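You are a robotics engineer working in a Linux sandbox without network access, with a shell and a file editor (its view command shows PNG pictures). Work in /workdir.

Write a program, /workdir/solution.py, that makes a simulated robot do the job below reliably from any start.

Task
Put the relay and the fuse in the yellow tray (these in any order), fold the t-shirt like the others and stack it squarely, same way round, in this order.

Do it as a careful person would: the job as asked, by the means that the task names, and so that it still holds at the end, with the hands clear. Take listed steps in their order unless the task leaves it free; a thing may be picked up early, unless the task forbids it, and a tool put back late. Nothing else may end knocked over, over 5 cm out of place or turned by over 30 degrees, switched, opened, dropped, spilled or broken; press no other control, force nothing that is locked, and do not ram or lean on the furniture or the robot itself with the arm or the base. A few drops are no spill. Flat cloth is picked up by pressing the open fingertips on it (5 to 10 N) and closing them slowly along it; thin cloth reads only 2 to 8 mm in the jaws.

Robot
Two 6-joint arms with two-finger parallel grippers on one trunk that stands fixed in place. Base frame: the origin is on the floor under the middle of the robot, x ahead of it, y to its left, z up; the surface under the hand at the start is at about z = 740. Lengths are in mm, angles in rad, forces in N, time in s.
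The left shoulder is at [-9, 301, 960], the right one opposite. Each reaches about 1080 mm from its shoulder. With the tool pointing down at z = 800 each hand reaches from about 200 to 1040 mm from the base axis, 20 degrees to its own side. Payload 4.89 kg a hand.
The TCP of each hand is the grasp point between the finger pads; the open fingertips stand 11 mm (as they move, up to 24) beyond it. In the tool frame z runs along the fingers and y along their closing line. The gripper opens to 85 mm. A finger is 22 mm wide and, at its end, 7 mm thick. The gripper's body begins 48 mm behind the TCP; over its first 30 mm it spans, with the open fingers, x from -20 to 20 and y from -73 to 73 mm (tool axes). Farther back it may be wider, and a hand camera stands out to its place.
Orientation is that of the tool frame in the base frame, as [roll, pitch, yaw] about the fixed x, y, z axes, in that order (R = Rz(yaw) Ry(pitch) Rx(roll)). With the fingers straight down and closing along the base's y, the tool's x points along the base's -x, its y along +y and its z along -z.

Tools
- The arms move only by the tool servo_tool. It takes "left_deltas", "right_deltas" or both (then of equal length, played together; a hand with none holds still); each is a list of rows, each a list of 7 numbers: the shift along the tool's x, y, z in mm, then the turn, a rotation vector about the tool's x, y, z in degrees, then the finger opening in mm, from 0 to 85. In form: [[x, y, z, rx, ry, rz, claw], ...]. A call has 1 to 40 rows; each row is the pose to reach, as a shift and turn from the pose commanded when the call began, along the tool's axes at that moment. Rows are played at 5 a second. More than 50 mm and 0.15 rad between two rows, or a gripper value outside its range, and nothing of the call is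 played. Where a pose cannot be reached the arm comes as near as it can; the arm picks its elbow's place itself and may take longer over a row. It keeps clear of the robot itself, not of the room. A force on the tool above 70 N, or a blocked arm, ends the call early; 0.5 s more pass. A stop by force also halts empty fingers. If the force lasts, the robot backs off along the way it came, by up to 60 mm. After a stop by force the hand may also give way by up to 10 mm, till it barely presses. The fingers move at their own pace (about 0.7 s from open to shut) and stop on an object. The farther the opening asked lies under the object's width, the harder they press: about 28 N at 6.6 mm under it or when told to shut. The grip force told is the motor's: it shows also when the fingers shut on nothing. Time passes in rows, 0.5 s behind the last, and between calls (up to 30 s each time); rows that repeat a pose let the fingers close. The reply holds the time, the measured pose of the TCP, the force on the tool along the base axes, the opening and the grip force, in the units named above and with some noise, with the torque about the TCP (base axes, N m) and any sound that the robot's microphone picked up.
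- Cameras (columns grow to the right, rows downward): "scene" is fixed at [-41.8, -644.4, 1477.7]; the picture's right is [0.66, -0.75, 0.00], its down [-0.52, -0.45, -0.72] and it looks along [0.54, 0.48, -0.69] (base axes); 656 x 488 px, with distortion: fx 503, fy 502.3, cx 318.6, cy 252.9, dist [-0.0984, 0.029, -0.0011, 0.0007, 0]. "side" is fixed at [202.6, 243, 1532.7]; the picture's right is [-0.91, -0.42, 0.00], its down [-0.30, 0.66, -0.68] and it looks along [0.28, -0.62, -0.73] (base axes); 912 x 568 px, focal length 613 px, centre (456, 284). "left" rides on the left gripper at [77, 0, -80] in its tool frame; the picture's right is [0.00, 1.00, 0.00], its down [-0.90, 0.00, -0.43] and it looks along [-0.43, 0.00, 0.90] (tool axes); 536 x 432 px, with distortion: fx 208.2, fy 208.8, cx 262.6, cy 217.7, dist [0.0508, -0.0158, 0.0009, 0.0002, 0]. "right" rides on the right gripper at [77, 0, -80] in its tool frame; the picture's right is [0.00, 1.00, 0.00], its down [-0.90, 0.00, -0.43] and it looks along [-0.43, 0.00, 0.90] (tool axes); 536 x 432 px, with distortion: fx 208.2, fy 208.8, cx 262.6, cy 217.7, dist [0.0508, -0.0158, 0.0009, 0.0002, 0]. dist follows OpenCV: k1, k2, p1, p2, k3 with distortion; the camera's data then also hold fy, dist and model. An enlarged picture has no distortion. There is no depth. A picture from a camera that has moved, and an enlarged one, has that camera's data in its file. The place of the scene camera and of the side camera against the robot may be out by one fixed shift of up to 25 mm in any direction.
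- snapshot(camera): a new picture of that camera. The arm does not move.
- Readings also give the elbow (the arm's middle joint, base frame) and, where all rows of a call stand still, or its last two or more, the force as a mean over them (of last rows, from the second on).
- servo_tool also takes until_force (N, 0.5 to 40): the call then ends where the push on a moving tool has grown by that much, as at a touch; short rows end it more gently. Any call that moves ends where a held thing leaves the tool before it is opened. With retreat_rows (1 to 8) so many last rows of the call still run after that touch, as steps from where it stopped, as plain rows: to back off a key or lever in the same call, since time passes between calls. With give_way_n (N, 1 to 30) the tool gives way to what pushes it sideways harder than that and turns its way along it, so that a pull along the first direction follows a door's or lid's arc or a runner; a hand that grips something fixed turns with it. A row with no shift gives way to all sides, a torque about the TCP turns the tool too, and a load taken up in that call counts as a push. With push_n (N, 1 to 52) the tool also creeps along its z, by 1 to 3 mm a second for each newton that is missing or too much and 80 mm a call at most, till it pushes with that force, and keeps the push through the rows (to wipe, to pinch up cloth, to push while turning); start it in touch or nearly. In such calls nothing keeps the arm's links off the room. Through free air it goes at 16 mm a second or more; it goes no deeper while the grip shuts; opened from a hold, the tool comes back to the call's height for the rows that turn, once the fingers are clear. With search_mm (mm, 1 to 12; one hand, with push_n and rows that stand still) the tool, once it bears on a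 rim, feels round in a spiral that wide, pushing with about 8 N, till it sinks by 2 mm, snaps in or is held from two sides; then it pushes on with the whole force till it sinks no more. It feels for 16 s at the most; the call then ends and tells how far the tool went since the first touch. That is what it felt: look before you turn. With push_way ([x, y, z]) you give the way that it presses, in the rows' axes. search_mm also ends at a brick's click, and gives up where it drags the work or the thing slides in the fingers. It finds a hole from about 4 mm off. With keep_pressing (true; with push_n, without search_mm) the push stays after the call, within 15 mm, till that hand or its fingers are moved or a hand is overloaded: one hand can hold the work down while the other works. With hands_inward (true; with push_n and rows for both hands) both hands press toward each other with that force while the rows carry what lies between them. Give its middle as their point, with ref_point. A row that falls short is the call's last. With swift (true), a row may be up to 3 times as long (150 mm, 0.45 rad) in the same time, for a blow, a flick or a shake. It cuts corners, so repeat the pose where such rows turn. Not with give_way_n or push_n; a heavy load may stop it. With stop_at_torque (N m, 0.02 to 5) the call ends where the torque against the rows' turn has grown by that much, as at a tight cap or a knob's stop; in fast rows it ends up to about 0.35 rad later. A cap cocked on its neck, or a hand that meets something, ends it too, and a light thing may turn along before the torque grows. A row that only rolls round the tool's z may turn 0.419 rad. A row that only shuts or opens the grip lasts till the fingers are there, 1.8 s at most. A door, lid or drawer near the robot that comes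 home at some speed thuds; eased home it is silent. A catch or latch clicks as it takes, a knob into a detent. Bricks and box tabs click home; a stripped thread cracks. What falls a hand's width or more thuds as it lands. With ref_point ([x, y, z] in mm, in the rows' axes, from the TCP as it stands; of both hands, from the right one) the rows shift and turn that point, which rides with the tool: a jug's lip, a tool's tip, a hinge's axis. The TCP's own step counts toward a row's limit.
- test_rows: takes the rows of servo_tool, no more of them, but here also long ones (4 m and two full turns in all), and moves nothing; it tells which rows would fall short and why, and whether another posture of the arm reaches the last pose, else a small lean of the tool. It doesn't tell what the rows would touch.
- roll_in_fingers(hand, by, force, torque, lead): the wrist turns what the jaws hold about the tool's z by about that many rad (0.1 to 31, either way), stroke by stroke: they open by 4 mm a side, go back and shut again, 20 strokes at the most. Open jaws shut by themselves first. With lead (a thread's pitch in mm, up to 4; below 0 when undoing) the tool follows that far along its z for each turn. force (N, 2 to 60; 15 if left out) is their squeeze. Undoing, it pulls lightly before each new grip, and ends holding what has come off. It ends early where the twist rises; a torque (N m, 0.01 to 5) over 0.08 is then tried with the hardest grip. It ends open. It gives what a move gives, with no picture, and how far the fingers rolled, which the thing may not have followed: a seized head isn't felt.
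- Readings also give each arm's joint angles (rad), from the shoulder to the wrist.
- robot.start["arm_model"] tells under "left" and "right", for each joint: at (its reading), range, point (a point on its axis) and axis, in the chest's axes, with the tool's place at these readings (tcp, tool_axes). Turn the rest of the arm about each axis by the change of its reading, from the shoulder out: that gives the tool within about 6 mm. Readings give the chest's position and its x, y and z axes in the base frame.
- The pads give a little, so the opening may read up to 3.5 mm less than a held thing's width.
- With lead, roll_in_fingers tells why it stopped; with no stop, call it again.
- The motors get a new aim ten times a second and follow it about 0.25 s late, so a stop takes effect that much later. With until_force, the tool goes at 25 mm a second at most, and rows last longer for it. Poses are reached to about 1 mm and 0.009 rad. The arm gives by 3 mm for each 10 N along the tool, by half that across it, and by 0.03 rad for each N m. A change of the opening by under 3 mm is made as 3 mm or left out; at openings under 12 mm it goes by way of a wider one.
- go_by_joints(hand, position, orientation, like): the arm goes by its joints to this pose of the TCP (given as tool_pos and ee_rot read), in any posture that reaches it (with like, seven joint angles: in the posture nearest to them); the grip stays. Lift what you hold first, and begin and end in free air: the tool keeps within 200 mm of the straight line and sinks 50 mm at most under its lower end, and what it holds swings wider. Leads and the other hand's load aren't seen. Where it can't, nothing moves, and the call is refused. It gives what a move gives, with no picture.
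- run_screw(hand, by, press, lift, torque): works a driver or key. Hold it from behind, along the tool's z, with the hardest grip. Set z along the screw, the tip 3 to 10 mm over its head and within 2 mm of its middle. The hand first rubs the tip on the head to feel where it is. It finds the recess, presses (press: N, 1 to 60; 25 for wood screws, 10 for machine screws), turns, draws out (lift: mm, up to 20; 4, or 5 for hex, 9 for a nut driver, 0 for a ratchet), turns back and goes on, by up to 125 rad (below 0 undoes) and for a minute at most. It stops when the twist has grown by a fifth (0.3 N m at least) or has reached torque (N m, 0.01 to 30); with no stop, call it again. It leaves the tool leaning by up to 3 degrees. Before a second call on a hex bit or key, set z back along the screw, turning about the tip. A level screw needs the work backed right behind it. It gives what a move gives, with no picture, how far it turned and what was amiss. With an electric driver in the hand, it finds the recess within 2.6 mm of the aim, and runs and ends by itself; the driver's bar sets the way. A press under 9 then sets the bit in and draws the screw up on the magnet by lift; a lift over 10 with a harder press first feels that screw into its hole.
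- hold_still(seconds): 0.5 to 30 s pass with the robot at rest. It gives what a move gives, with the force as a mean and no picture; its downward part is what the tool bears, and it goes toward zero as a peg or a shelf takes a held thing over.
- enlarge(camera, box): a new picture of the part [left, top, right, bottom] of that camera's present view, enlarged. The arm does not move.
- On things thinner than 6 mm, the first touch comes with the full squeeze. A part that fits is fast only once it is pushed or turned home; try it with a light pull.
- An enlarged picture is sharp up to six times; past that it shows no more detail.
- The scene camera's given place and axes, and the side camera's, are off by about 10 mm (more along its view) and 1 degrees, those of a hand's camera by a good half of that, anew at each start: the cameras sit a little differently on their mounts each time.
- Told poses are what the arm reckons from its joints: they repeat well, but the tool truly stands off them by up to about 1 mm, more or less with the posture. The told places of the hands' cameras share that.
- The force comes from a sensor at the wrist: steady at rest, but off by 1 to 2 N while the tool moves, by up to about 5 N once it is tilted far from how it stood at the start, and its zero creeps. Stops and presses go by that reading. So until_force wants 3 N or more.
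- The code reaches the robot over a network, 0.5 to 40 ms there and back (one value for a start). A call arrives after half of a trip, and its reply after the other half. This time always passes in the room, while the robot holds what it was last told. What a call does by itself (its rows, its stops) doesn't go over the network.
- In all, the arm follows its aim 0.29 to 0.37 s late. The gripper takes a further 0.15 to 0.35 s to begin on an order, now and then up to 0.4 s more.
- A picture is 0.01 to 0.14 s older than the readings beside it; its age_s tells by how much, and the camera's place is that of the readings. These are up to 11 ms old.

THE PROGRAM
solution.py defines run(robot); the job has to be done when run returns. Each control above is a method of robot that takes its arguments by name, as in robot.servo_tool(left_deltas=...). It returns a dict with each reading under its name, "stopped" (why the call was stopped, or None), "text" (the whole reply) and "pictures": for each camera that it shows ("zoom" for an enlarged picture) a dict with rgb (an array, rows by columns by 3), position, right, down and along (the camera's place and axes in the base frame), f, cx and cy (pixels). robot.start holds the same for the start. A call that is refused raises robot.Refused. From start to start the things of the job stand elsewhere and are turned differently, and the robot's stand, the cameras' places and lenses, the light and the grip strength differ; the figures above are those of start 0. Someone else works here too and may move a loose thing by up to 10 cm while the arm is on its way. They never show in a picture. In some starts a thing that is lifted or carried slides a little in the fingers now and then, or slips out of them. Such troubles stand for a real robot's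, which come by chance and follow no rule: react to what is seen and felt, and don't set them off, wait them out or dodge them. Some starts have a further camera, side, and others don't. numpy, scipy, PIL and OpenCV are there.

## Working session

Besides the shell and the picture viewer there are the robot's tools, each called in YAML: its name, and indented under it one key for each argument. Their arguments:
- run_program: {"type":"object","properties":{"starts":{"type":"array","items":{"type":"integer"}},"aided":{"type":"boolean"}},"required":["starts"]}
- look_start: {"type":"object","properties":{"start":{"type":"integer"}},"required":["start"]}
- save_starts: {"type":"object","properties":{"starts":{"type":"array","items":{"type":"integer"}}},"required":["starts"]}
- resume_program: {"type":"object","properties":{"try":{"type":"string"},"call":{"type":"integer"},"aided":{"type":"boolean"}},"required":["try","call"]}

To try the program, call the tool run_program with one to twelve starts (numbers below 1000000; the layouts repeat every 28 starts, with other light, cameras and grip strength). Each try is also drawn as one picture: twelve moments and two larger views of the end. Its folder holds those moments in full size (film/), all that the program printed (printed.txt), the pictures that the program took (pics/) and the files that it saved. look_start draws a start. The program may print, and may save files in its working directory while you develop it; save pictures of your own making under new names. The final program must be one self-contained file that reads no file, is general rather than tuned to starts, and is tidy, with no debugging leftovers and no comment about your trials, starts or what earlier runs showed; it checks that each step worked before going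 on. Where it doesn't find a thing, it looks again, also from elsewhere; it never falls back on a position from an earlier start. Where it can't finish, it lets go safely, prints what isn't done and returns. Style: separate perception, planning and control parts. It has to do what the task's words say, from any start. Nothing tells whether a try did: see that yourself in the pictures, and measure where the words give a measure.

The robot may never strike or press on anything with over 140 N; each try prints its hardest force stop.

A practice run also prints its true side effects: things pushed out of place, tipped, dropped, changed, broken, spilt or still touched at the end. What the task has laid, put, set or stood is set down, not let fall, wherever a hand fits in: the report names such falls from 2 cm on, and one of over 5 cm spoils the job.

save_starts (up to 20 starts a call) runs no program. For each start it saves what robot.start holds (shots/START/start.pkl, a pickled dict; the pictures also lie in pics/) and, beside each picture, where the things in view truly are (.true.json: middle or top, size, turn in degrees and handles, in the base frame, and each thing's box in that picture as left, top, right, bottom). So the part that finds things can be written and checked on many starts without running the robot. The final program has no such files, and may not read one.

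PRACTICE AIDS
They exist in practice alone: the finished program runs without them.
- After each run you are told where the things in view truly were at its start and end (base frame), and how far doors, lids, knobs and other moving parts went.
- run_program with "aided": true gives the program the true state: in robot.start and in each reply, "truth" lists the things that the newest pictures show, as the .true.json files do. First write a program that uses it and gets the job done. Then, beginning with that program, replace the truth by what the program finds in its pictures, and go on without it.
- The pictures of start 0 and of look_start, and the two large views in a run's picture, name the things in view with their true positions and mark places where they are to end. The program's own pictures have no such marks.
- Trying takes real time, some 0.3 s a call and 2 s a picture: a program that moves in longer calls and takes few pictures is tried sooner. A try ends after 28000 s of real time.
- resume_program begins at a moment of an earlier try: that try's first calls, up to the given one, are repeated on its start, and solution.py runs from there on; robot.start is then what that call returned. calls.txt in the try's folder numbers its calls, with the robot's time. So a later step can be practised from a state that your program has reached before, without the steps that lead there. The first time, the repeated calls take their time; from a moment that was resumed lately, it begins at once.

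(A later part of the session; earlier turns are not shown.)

```bash
cd /workdir; cat dev/ds.py; cat sim/world.py 2>/dev/null | head -220
```

```text
import sys,re,glob,os,pickle,json
import numpy as np, cv2
from PIL import Image
exec(''.join(open('/workdir/src/'+f).read() for f in ('a_head.py','b_see.py','b2_cloth.py')))
def pic(p):
    d=json.load(open(p[:-4]+'.json')); d['rgb']=np.array(Image.open(p).convert('RGB')); return d
def shots(run):
    calls=[l.split() for l in open(run+'/calls.txt')]
    P=sorted(f for f in glob.glob(run+'/pics/*.png') if not os.path.basename(f).startswith('000'))
    return dict(zip([int(c[0]) for c in calls if c[3] in('snapshot','enlarge')],P))
def patch(t):
    t=t.replace('np.float64','').replace('array','')
    f=re.search(r'Patch\(centre=\(\[(.*?)\]\), angle=\(?([-\d.e]+)\)?, length=\(?([-\d.]+)\)?, width=\(?([-\d.]+)',t)
    return Patch(vec(*map(float,f[1].split(','))),float(f[2]),float(f[3]),float(f[4]))
def items(runs):
    for run in runs:
        S=shots(run); L=open(run+'/log.txt').read().split('\n'); last='heap'; k=0; laid=None
        for i,l in enumerate(L):
            if l.startswith('mat '): mat=patch(l)
            if l.startswith('tray '): tray=patch(l)
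            if l.startswith('home '): pile=patch(l)
            m=re.match(r'\[#(\d+) [^\]]*\] (.*)',l)
            if not m: continue
            n,t=int(m[1]),m[2]; w=t.split()
            if t.startswith('pile Patch'): pile=patch(t)
            if w[0]=='draped': last='spread'
            if w[0]=='laid': last='S1'; laid=[[float(x) for x in re.search(h+r' (-?\d+) (-?\d+) ',t).groups()] for h in 'LR']
            if w[0]=='TROUBLE': last='heap'
            if w[0]=='collar':
                ps=[S[j] for j in (n-1,n) if j in S]
                tr=np.array([[float(x) for x in q.split(',')] for q in L[i+1].split()[1:6]]) if L[i+1].strip().startswith('~') else None
                z=S.get(n+1); z=z if z and 'zoom' in z else None
                yield dict(name=run.split('/')[-1].replace('_start',':')[1:]+'/%d'%k,pics=ps,zoom=z,mat=mat,pile=pile,tray=tray,last=last,laid=laid,truth=tr)
            if w[0] in('end','tip','collar','tucked','stacked') or (w[0] in('side','tuck') and w[1] not in('hung','laid')): k+=1
def load(runs):
    out=[]
    for it in items(runs):
        if len(it['pics'])<2: continue
        vs=[]
        for p in it['pics']:
            e=View(pic(p)).mount_error(); vs.append(View(pic(p),np.zeros(4) if e is None else e))
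        it['views']=vs; it['sheet']=Sheet(vs,it['mat'],it['pile']); out.append(it)
    return out
def draw(it,lines=(),marks=(),text=''):
    sheet,views,level=it['sheet'],it['views'],TABLE+5
    ims=[sample(v.rgb,*v.project(sheet.xy,level)) for v in views]; im=ims[0]
    k0,k1=(v.kinds(sheet.xy,level) for v in views)
    use=((sheet.xy[...,1]<(views[0].position[1]+views[1].position[1])/2)&(k1!=0))|(k0==0); im[use]=ims[1][use]
    im=np.clip(im*.88,0,255).astype('u1')[::-1,::-1,::-1].copy(); H,W=sheet.mask.shape
    px=lambda p: np.round(np.c_[W-1-(p[:,1]-sheet.low[1])/sheet.step,H-1-(p[:,0]-sheet.low[0])/sheet.step]).astype('i4')
    for pts,col in lines: cv2.polylines(im,[px(np.array(pts))],False,col,1,cv2.LINE_AA)
    for m in marks: cv2.circle(im,tuple(int(x) for x in px(np.array([m]))[0]),4,(0,255,0),2,cv2.LINE_AA)
    if it['truth'] is not None:
        for i,c in enumerate(it['truth']): cv2.putText(im,'0123n'[i],tuple(int(x) for x in px(np.array([c[:2]]))[0]+(-4,4)),0,.45,(0,0,0),1)
    im=im[15:,25:360].copy(); cv2.putText(im,it['name']+' '+text,(3,13),0,.45,(0,0,0),3); cv2.putText(im,it['name']+' '+text,(3,13),0,.45,(255,255,255),1); return im
def sheet_of(ims,cols,out):
    H=max(i.shape[0] for i in ims); W=max(i.shape[1] for i in ims); M=np.zeros((-(-len(ims)//cols)*H,cols*W,3),'u1')
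    for k,im in enumerate(ims): r,c=divmod(k,cols); M[r*H:r*H+im.shape[0],c*W:c*W+im.shape[1]]=im
    cv2.imwrite(out,M)
if __name__=='__main__':
    D=load(sorted(glob.glob('/workdir/runs/01[89]_*')))
    print(len(D),{k:sum(d['last']==k for d in D) for k in('heap','spread','S1')})
    sheet_of([draw(d) for d in D if d['last']=='spread' and (d['name'].startswith('18') or d['name'].startswith('19:27'))],6,'/workdir/view/a.jpg')
"""Stand-in robot + scene for debugging program logic."""
import os, json, glob, pickle, time, numpy as np, cv2
from scipy.spatial.transform import Rotation as Rot
import cloth as C
from cloth import N, F, P, U, ORIGIN
V = lambda *a: np.array(a, float); Z = V(0, 0, 1); SIDE = {'left': 1, 'right': -1}; norm = np.linalg.norm
NEAR = {**dict.fromkeys((6, 15, 20, 24, 25, 26), 190), **dict.fromkeys((0, 1, 5, 22), 240), 4: 290, 18: 290, **dict.fromkeys((7, 8, 10, 16, 19, 23), 390), **dict.fromkeys((14, 17, 27), 440), **dict.fromkeys((2, 11, 12, 13, 21), 490), 9: 540, 3: 590}
def Rz(d): a = np.radians(d); return np.array([[np.cos(a), -np.sin(a), 0], [np.sin(a), np.cos(a), 0], [0, 0, 1]])
def ext(g): return 24 - 13 * (g / 85) ** 2
def arm(h, p, R):
    b = V(60, 420 * SIDE[h], 960); tz = R[:, 2]; W = p - 242 * tz; dd = (W - b)[:2]; rr = norm(dd)
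    a = np.arctan2(dd[1], dd[0]) + SIDE[h] * np.arcsin(min(1, 134 / rr)); d = V(np.cos(a), np.sin(a), 0); n = V(-d[1], d[0], 0)
    u = np.cross(tz, n); s = norm(u); u /= max(s, 1e-9); W1 = W - 100 * u; r, z = (W1 - b) @ d, W1[2] - 960; L = np.hypot(r, z)
    spin = np.degrees(np.arctan2(-R[:, 1] @ u, -R[:, 0] @ u))
    el = np.arctan2(z, r) + np.arccos(np.clip((425 ** 2 + L * L - 392 ** 2) / (850 * L), -1, 1)); E = b + 425 * (np.cos(el) * d + np.sin(el) * Z); i = -SIDE[h] * n
    why = 'too far' if L > 811 else 'too near' if L < 200 or (r < 230 and W1[2] < 900) else 'spin' if abs(spin) > 170 else 'wrist' if s < .2 else 'body' if abs((E + 138 * i)[1]) < 130 and (E + 138 * i)[0] < 30 or abs(E[1]) < 230 and E[0] < -100 else None
    caps = [(b + 138 * i, E + 138 * i, 62), (E + 138 * i, E, 60), (E, W1 - 127 * i, 45), (W1 - 165 * i, W1 - 30 * i, 42), (W1 - 30 * u, W - 30 * u, 42), (W - 25 * tz, p - 85 * tz, 42), (p + R @ V(77, -12, -90), p + R @ V(77, 12, -90), 20)]
    return dict(why=why, L=L, spin=spin, caps=caps, elbow=E, q1=a)
def segdist(a, b, c, d):
    u, v, w = b - a, d - c, a - c; A, B, Cc, D, E = u @ u + 1e-9, u @ v, v @ v + 1e-9, u @ w, v @ w; den = A * Cc - B * B
    s = min(max((B * E - Cc * D) / den, 0), 1) if den > 1e-6 else 0; t = min(max((B * s + E) / Cc, 0), 1); s = min(max((B * t - D) / A, 0), 1)
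    return norm(w + s * u - t * v)
def spheres(g):
    e = ext(g); S = []
    for s in (1, -1): S += [(5, s * (g / 2 + 5), e - 5, 6), (-5, s * (g / 2 + 5), e - 5, 6), (0, s * (g / 2 + 7), e - 18, 8), (0, s * (g / 2 + 9), e - 34, 10), (0, s * (g * .3 + 30), -42, 16)]
    return np.array(S + [(0, 0, -84, 36), (0, 0, -135, 40), (0, 0, -190, 40), (77, 0, -92, 22), (0, 0, -245, 48)])
def boxmesh(c, R, size):
    v = np.array([[x, y, z] for x in (-.5, .5) for y in (-.5, .5) for z in (-.5, .5)]) * size; Q = [(0, 1, 3, 2), (4, 6, 7, 5), (0, 4, 5, 1), (2, 3, 7, 6), (0, 2, 6, 4), (1, 5, 7, 3)]
    vs = np.array([v[i] for q in Q for i in q]) @ R.T + c; ns = np.repeat(np.array([[-1, 0, 0], [1, 0, 0], [0, -1, 0], [0, 1, 0], [0, 0, -1], [0, 0, 1]]), 4, 0) @ R.T
    return vs, ns, np.array([[4 * k, 4 * k + a, 4 * k + a + 1] for k in range(6) for a in (1, 2)])
def cylmesh(a, b, r, n=10, m=4):
    z = (b - a) / norm(b - a); x = np.cross(z, V(.3, .5, .8)); x /= norm(x); y = np.cross(z, x); t = np.arange(n) * 2 * np.pi / n; ring = np.outer(np.cos(t), x) + np.outer(np.sin(t), y)
    vs = [a + 0 * ring] + [a + (b - a) * k / m + r * ring for k in range(m + 1)] + [b + 0 * ring]; ns = [-z + 0 * ring] + [ring] * (m + 1) + [z + 0 * ring]
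    return np.vstack(vs), np.vstack(ns), np.array([t for k in range(m + 2) for i in range(n) for t in ((k * n + i, k * n + (i + 1) % n, k * n + n + i), (k * n + (i + 1) % n, k * n + n + (i + 1) % n, k * n + n + i))])
def gridmesh(c, R, w, l, n=8):
    g = np.array([[x, y, 0] for x in np.linspace(-l / 2, l / 2, n + 1) for y in np.linspace(-w / 2, w / 2, n + 1)]); m = n + 1
    return g @ R.T + c, np.tile(Z, (len(g), 1)), np.array([t for i in range(n) for j in range(n) for t in ((i * m + j, i * m + j + 1, i * m + m + j), (i * m + j + 1, i * m + m + j + 1, i * m + m + j))]), g
class Refused(Exception): pass
class Hand: pass
class World:
    Refused = Refused
    def __init__(s, start, out=None, aided=False, mu=.6, heap=None, top_only=0., **ck):
        s.rng = rng = np.random.RandomState(start); k = start % 28; s.out = out; s.aided = aided; s.t = 0; s.calls = 0; s.notes = []; s.awake_t = 0; s.frames = []; s.next_frame = 0; s.top_only = top_only
        st = pickle.load(open(f'/workdir/shots/{k}/start.pkl', 'rb')); th = {}
        for f in glob.glob(f'/workdir/shots/{k}/pics/*.true.json'):
            for t in json.load(open(f))['things']: th.setdefault(t['name'], {}).update(t)
        lay = json.load(open('/workdir/sim/layouts.json'))[str(k)]; s.near, s.y0, s.pile = lay['near'], lay['y0'], lay['pile']; s.tray = lay['tray']; s.home = list(s.pile)
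        s.things = {n: dict(p=V(*lay[n][:2], 740 + sz[2] / 2), R=Rz(lay[n][2]), size=V(*sz), held=None) for n, sz in (('relay', (28, 22, 36)), ('fuse', (22, 22, 50)))}
        s.c = C.Cloth(**ck); C.box(0, (s.near + 1000, -250, 640), (2000, 3000, 200), 0, 12, mu); C.box(1, (*s.pile[:2], 729), (372, 286, 100), s.pile[2], 12, mu * 1.2)
        C.box(2, (*s.tray[:2], 720), (130, 170, 100), s.tray[2], 10, .4); C.box(3, (s.near + 810, -250, 1200), (200, 3000, 2000), 0, 12, .4)
        s.reels = [(s.near + 610, s.y0 + 30, (225, 225, 225)), (s.near + 640, s.y0 - 900, (190, 30, 30)), (s.near + 560, s.y0 - 965, (50, 50, 55)), (s.near + 650, s.y0 - 1030, (200, 190, 30))]
        for i in (0, 1): C.box(4 + i, (*s.reels[i][:2], 736), (66, 66, 100), 0, 25, .4)
        hp = np.load(f'/workdir/sim/heap{start % 4 if heap is None else heap}.npy') if heap != -1 else None
        if hp is not None: s.c.set(hp @ Rz(rng.uniform(0, 360) if heap != 4 else 0).T + V(*lay['heap'], 0))
        s.h = {}; s.quiet = 0; s.att = []
        for n in SIDE:
            h = s.h[n] = Hand(); h.n = n; h.p = V(*st[n + '_tool_pos']); h.R = Rot.from_euler('xyz', st[n + '_ee_rot']).as_matrix(); h.g = h.gc = h.ga = 85.; h.F = V(0, 0, 0); h.cp, h.cR = h.p.copy(), h.R.copy(); h.state = 'open'; h.layers = 0; h.thing = None; h.press = 0; h.ghost = None
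            h.err = (rng.randn(3) * 2.5, Rot.from_rotvec(rng.randn(3) * .0045).as_matrix())
        s.cams = {n: {a: b for a, b in p.items() if a != 'rgb'} for n, p in st['pictures'].items()}; s.rays = {}; s.clear = 1e9; s.tension = 0; C.BT[:] = 0
        s.texture(); s.start = s.reply(); s.start.update({k: st[k] for k in ('chest position', 'chest axes', 'arm_model')}); s.start['pictures'] = {n: s.picture(n, False) for n in s.cams}; s.cpu = time.process_time()
    def note(s, t):
        if not any(n[1][:18] == t[:18] and s.t - n[0] < 3 for n in s.notes): s.notes.append((round(s.t, 1), t))
    def floor(s, p):
        q = Rz(-s.pile[2]) @ (p - V(*s.pile[:2], 0))
        if abs(q[0]) < 186 and abs(q[1]) < 143: return 779.
        q = Rz(-s.tray[2]) @ (p - V(*s.tray[:2], 0))
        if abs(q[0]) < 65 and abs(q[1]) < 85: return 744. if abs(q[0]) < 58 and abs(q[1]) < 78 else 770.
        return 740. if p[0] > s.near else 0.
    def hits(s, o, d, lo, hi):
        x = s.c.x; t = s.c.tri; m = norm(x[t[:, 0]] - o - d * (lo + hi) / 2, axis=1) < 45 + (hi - lo) / 2; t = t[m]; a = x[t[:, 0]]; e1 = x[t[:, 1]] - a; e2 = x[t[:, 2]] - a
        pv = np.cross(d, e2); det = (e1 * pv).sum(1) + 1e-12; tv = o - a; u = (tv * pv).sum(1) / det; qv = np.cross(tv, e1); v = qv @ d / det; k = (e2 * qv).sum(1) / det
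        return [(t[i], V(1 - u[i] - v[i], u[i], v[i]), k[i]) for i in np.argsort(k) if u[i] >= 0 and v[i] >= 0 and u[i] + v[i] <= 1 and lo < k[i] < hi]
    def grasp(s, h):
        if h.state == 'open' and h.gc < 8 and h.g < h.g0 - 1:
            h.state = 'closing'; h.pinched = 0
            for sg in (1, -1):
                tip = h.p + h.R @ V(0, sg * (h.g / 2 + 3), ext(h.g)); gap = tip[2] - 11 * abs(h.R[2, 0]) - s.floor(tip); hs = s.hits(tip, -Z, -14, gap + 16)
                if gap < 3 + 2.2 * len(hs) and hs:
                    if s.rng.rand() < s.top_only: hs = hs[:1]
                    for i, (t, b, k) in enumerate(hs): s.att.append(dict(h=h, t=t, b=b, sg=sg, loc=V(0, sg * (1 + 1.5 * (len(hs) - 1 - i)), -2 - (len(hs) - 1 - i) * 2.6), k=0, p0=b @ s.c.x[t])); h.pinched += 1
        if h.state == 'closing' and h.g < 14:
            h.state = 'shut'; h.layers = 0
            for x in (-7, 7):
                for z in (20, 6, -8):
                    hs = s.hits(h.p + h.R @ V(x, 0, z), h.R[:, 1], -16, 16); h.layers = max(h.layers, len(hs))
                    for i, (t, b, k) in enumerate(hs): s.att.append(dict(h=h, t=t, b=b, sg=0, loc=V(x, (i - (len(hs) - 1) / 2) * 2.6, z), k=0, p0=b @ s.c.x[t]))
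            h.layers = max(h.layers, h.pinched); s.reattach()
        if h.state != 'open' and h.gc > h.g + 1 and h.g > 2 * h.layers + 5: h.state = 'open'; h.ghost = h.p.copy(); h.layers = 0; s.att = [a for a in s.att if a['h'] is not h]; s.reattach()
        if h.state == 'open' and h.gc >= h.g: h.g0 = h.g
    def reattach(s):
        C.NEAR[:] = 0
        for a in s.att: C.NEAR[a['t']] = 1
    def tick(s, aim):
        dt = .02; s.t += dt; sp = []; old = []
        for n, h in s.h.items():
            S = spheres(h.g); old.append(S[:, :3] @ h.R.T + h.p); p, R, g = aim[n]; k = dt / .12
            h.cp += (p - h.cp) * k; h.R = h.R @ Rot.from_rotvec(Rot.from_matrix(h.R.T @ R).as_rotvec() * k).as_matrix(); h.gc = g
            low = 0. if h.state != 'shut' else 2. * h.layers
            for t in s.things.values():
                q = h.R.T @ (t['p'] - h.cp)
                if t['held'] is h or (t['held'] is None and abs(q[0]) < 18 and abs(q[1]) < h.g / 2 and -15 < q[2] < ext(h.g) + t['size'][2] / 2 - 5 and h.g > 15):
                    w = 22. if t['size'][2] > 40 else abs(h.R[:, 1] @ t['R']) @ t['size']; w = min(w, 28); low = max(low, w - 1)
                    if t['held'] is None and h.g <= w and g < w: t['held'] = h; q[1] = 0; t['loc'] = (q, h.R.T @ t['R']); h.thing = t
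                    if t['held'] is h:
                        t['p'] = h.p + h.R @ t['loc'][0]; t['R'] = h.R @ t['loc'][1]
                        if h.g > w + 1:
                            t['held'] = h.thing = None; z = s.floor(t['p']) + t['size'][2] / 2
                            if t['p'][2] - z > 10: s.note(f'DROP {t["p"][2] - z:.0f}')
                            t['p'][2] = z
            h.g += np.clip(max(g, low) - h.g, -2.4, 2.4); S = spheres(h.g); pen = 0
            if h.p[2] < 775: s.push(h)
            if h.cp[2] < 900:
                for x in (-11, 11):
                    for y in (-1, 1): tip = h.cp + h.R @ V(x, y * (h.g / 2 + 3), ext(h.g)); pen = max(pen, s.floor(tip) + 3.5 - tip[2])
                if h.thing: q = h.cp + h.R @ h.thing['loc'][0]; pen = max(pen, s.floor(q) + h.thing['size'][2] / 2 - q[2])
            h.press = pen / .3; h.ghost = None if h.ghost is None or norm(h.ghost - h.p) > 70 else h.ghost; h.p = h.cp + Z * pen; sp.append(S[:, :3] @ h.R.T + h.p)
            if h.press > 40: s.note(f'PRESS {n} {h.press:.0f}')
            if h.thing is None: s.grasp(h)
        old = np.vstack(old); sp = np.vstack(sp); x = P[:s.c.n, :3]; moved = abs(sp - old).max(1) > .004; lo, hi = x.min(0) + ORIGIN - 50, x.max(0) + ORIGIN + 50
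        m = moved & (sp > lo).all(1) & (sp < hi).all(1); rad = np.tile(spheres(0)[:, 3], 2)
        if s.att or (m.any() and (norm(x[None] + ORIGIN - sp[m][:, None], axis=2).min(1) < rad[m] + 14).any()): s.quiet = 0
        if s.quiet < 15:
            s.awake_t += dt; N[C.NS] = len(sp); C.SP[:len(sp), :3] = old - ORIGIN; C.SV[:len(sp), :3] = (sp - old) / dt; C.SR[:len(sp)] = rad * np.concatenate([np.r_[[h.ghost is None] * 10, [1] * 5] for h in s.h.values()]); N[C.NA] = n = min(len(s.att), 200)
            for i, a in enumerate(s.att[:n]):
                h = a['h']; loc = a['loc'] + (V(0, a['sg'] * max(h.g - 2 * h.layers, 0) / 2, ext(h.g)) if a['sg'] else 0); tg = h.p + h.R @ loc
                if a['k'] == 0: a['off'] = a['p0'] - tg; a['at'] = a['p0']
                a['k'] += 1; tg = tg + a['off'] * max(0, 1 - a['k'] / 8); C.AI[i] = a['t']; C.AB[i, :3] = a['b']; C.AP[i, :3] = a['at'] - ORIGIN; C.AV[i, :3] = (tg - a['at']) / dt; a['at'] = tg
            C.AF[:n] = 0; C.step20ms(); s.quiet = s.quiet + 1 if np.percentile(norm(U[:s.c.n], axis=1), 98) < 3 else 0
            for h in s.h.values():
                h.F = .8 * h.F - .2 * sum((C.AF[i, :3] for i, a in enumerate(s.att[:n]) if a['h'] is h), V(0, 0, 0)) * (.15 / s.c.n) / C.DT ** 2 / 50 / 1000
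                if norm(h.F) > 20: s.note(f'TENSION {norm(h.F):.0f}')
            if C.BT[2:].any(): s.note('cloth on ' + ('tray' if C.BT[2] else 'wall' if C.BT[3] else 'reel')); C.BT[:] = 0
        if round(s.t / dt) % 10 == 0: s.check()
        if s.out and s.t >= s.next_frame and s.quiet < 15: s.frames.append(s.film()); s.next_frame = s.t + s.film_dt
    film_dt = 1.5
    def push(s, h):
        p0 = list(s.pile)
        for _ in range(3):
            for x in (-11, 11):
                for y in (-1, 1):
                    R = Rz(s.pile[2]); tip = h.cp + h.R @ V(x, y * (h.g / 2 + 3), ext(h.g)); q = (R.T @ (tip - V(*s.pile[:2], 0)))[:2]; d = V(187, 144) - abs(q)
                    if d.min() > 0 and tip[2] < 772:
                        k = np.argmin(d); n = np.zeros(2); n[k] = -np.sign(q[k]); e = q[0] * n[1] - q[1] * n[0]; lam = d[k] / (1 + e * e / 140 ** 2)
                        s.pile = [*(V(*s.pile[:2]) + R[:2, :2] @ n * lam), s.pile[2] + np.degrees(lam * e / 140 ** 2)]
        if p0 != list(s.pile):
            C.box(1, (*s.pile[:2], 729), (372, 286, 100), s.pile[2], 12, .72); x = s.c.x
            if norm(x.mean(0)[:2] - p0[:2]) < 110: s.c.set((x - V(*p0[:2], 0)) @ Rz(s.pile[2] - p0[2]).T + V(*s.pile[:2], 0))
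            elif (abs((x - V(*s.pile[:2], 0)) @ Rz(s.pile[2]))[:, :2] < (186, 143)).all(1).any(): s.note('pile hits cloth')
            for r in s.reels:
                if norm(np.maximum(abs(Rz(-s.pile[2]) @ V(r[0] - s.pile[0], r[1] - s.pile[1], 0))[:2] - (186, 143), 0)) < 36: s.note('PILE HITS REEL')
    def bodies(s, h): return arm(h.n, h.p, h.R)['caps'] + [(h.p + h.R @ V(0, y * (h.g * .3 + 30), -45), h.p + h.R @ V(0, y * (h.g / 2 + 4), ext(h.g) - 12), 13) for y in (-1, 1)]
    def check(s):
        a, b = (s.bodies(h) for h in s.h.values())
        d = min((segdist(p[0], p[1], q[0], q[1]) - p[2] - q[2], i, j) for i, p in enumerate(a) for j, q in enumerate(b) if norm(p[1] - q[1]) < 700) if norm(s.h['left'].p - s.h['right'].p) < 690 else (999,); s.clear = min(s.clear, d[0])
        if d[0] < 15: s.note(f'ARMS CLOSE {d[0]:.0f} {d[1:]}')
        for n, caps in (('left', a), ('right', b)):
            for i, (p, q, r) in enumerate(caps):
                for e in (p, q):
                    if i < 7 and e[2] - r < s.floor(e) + 12: s.note(f'LOW {n} part {i} {e[2] - r:.0f}')
                    if e[0] + r > s.near + 690: s.note(f'WALL {n} part {i}')
    def reply(s, stopped=None, text=''):
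        o = dict(clock=round(s.t, 1), stopped=stopped, text=text)
        for n, h in s.h.items():
            o.update({n + '_tool_pos': h.p.round(1).tolist(), n + '_ee_rot': Rot.from_matrix(h.R).as_euler('xyz').round(3).tolist(), n + '_contact_force': (h.F + Z * h.press + s.rng.randn(3) * .3).round(1).tolist(), n + '_moment': [0., 0., 0.], n + '_finger_gap': round(h.g, 1), n + '_grip_force': 20. if h.g > h.gc + .5 or h.gc < 1 else 0., n + '_elbow': arm(n, h.p, h.R)['elbow'].tolist()})
        if s.aided: o['truth'] = s.truth()
        return o
    def truth(s):
        x = s.c.x; return [dict(name='orange t-shirt', centre=x.mean(0).round().tolist(), top_z=x[:, 2].max(), own_corners=x[s.c.corners].round().tolist(), neck=x[s.c.neck].round().tolist()), dict(name='yellow tray', centre=[*s.tray[:2], 755], yaw=s.tray[2])] + [dict(name=n, centre=t['p'].tolist(), yaw=np.degrees(np.arctan2(t['R'][1, 0], t['R'][0, 0]))) for n, t in s.things.items()]
    def aim(s): return {n: (h.ap if hasattr(h, 'ap') else h.cp.copy(), h.aR if hasattr(h, 'aR') else h.R, h.ga) for n, h in s.h.items()}
    def idle(s, t):
        a = s.aim()
        for _ in range(int(round(t / .02))): s.tick(a)
    def enter(s): s.calls += 1; s.idle(min(time.process_time() - s.cpu, 30) + .02)
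    def leave(s, o): s.cpu = time.process_time(); return o
    def hold_still(s, seconds): s.enter(); s.idle(seconds + .5); return s.leave(s.reply())
    def test_rows(s, **k): return dict(text='every row is in reach')
    def servo_tool(s, left_deltas=None, right_deltas=None, swift=False, until_force=None, push_n=None, retreat_rows=0):
        s.enter(); a0 = s.aim(); rows = {n: np.array(d, float) for n, d in (('left', left_deltas), ('right', right_deltas)) if d is not None}; m = {len(d) for d in rows.values()}
        if len(m) != 1 or not 1 <= min(m) <= 40: raise Refused('rows')
        way = [a0]; text = ''; k = 3 if swift else 1
        for i in range(min(m)):
            w = dict(a0)
            for n, d in rows.items():
                p, R, _ = a0[n]; w[n] = (p + R @ d[i, :3], R @ Rot.from_rotvec(d[i, 3:6], degrees=True).as_matrix(), d[i, 6]); rv = Rot.from_matrix(way[-1][n][1].T @ w[n][1]).as_rotvec()
                if norm(w[n][0] - way[-1][n][0]) > 50 * k or norm(rv) > .15 * k or not 0 <= d[i, 6] <= 85: raise Refused(f'step {n} {i} {norm(w[n][0] - way[-1][n][0])} {norm(rv)}')
                why = arm(n, *w[n][:2])['why']
                if why and not text: text = f'{n} hand out of reach: {why}'; s.note(f'SHORT {n} {why} {w[n][0].round()}'); good = i
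            way.append(w)
        if text: way = way[:good + 1]
        f0 = {n: h.F + Z * h.press for n, h in s.h.items()}; stopped = None; q = [a0] * 9
        for a, b in zip(way, way[1:] + [way[-1]]):
            dur = .2 if a is not b else .5
            if until_force: dur = max(dur, max(norm(a[n][0] - b[n][0]) for n in a) / 25)
            if a is not b and all(norm(a[n][0] - b[n][0]) < .01 for n in a): dur = max(dur, min(1.8, max(abs(s.h[n].g - b[n][2]) / 120 + .6 * (abs(a[n][2] - b[n][2]) > 1) for n in a)))
            st = int(round(dur / .02)); rv = {n: Rot.from_matrix(a[n][1].T @ b[n][1]).as_rotvec() for n in a}
            for j in range(1, st + 1):
                t = j / st; q.append({n: (a[n][0] + t * (b[n][0] - a[n][0]), a[n][1] @ Rot.from_rotvec(t * rv[n]).as_matrix(), b[n][2]) for n in a}); s.tick(q.pop(0))
                df = max(norm(h.F + Z * h.press - f0[n]) for n, h in s.h.items() if n in rows)
                if df > 70 or (until_force and df > until_force): stopped = 'force'; break
            if stopped: break
        for n, h in s.h.items(): h.ap, h.aR, h.ga = (h.p.copy(), h.R.copy(), q[0][n][2]) if stopped else way[-1][n]
        if stopped: s.idle(.5)
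        return s.leave(s.reply(stopped, text))
    def texture(s):
        p = s.c.pat; s.tex = []
        for L in (0, 1):
            im = np.ones((760, 900), 'f4'); u = np.linspace(-1, 1, 40); pts = lambda a: np.round(np.array(a) * 16 + (450 * 16, 20 * 16)).astype('i4')
            cv2.polylines(im, [pts(np.c_[u * (p['neck'] + 18), p['length'] - (p['drop'][L] + 18) * np.sqrt(1 - u * u) ** 1.3])], False, .7, 3, cv2.LINE_8, 4)
            cv2.polylines(im, [pts([(-p['w'], 22), (p['w'], 22)])] + [pts([(g * p['w'], p['pit']), (g * p['w'], p['shoulder'])]) for g in (1, -1)], False, .8, 2, cv2.LINE_8, 4); s.tex.append(im)
        s.tex = np.hstack(s.tex)
    def meshes(s, skip=None):
        M = []; add = lambda m, col: M.append((m[0], m[1], m[2], np.tile(V(*col), (len(m[0]), 1)), 0))
        x = s.c.x
        for L in (1, -1):
            t = s.c.tri[s.c.tl == L]; fn = np.cross(x[t[:, 1]] - x[t[:, 0]], x[t[:, 2]] - x[t[:, 0]]); vn = np.stack([np.bincount(t.ravel(), np.repeat(fn[:, k], 3), len(x)) for k in range(3)], 1)
            M.append((x, vn / (norm(vn, axis=1)[:, None] + 1e-9), t, np.c_[s.c.uv + (450 + 900 * (L < 0), 20), np.zeros(len(x))], 1))
        R = Rz(s.pile[2]); add(boxmesh(V(*s.pile[:2], 749) + R @ V(-8, 12, 0), Rz(s.pile[2] + 2), V(372, 286, 18)), (190, 100, 46)); add(boxmesh(V(*s.pile[:2], 769), R, V(372, 286, 19)), (150, 70, 30))
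        g = gridmesh(V(*s.pile[:2], 779), R, 286, 372); M.append((*g[:3], np.c_[450 - g[3][:, 1], 20 + s.c.pat['length'] - 186 + g[3][:, 0], g[3][:, 2]], 1))
        R = Rz(s.tray[2]); c = V(*s.tray[:2], 0); add(boxmesh(c + Z * 742, R, V(130, 170, 4)), (240, 205, 50))
        for g in (1, -1): add(boxmesh(c + R @ V(g * 62.5, 0, 755), R, V(5, 170, 30)), (235, 195, 30)); add(boxmesh(c + R @ V(0, g * 82.5, 755), R, V(130, 5, 30)), (235, 195, 30))
```

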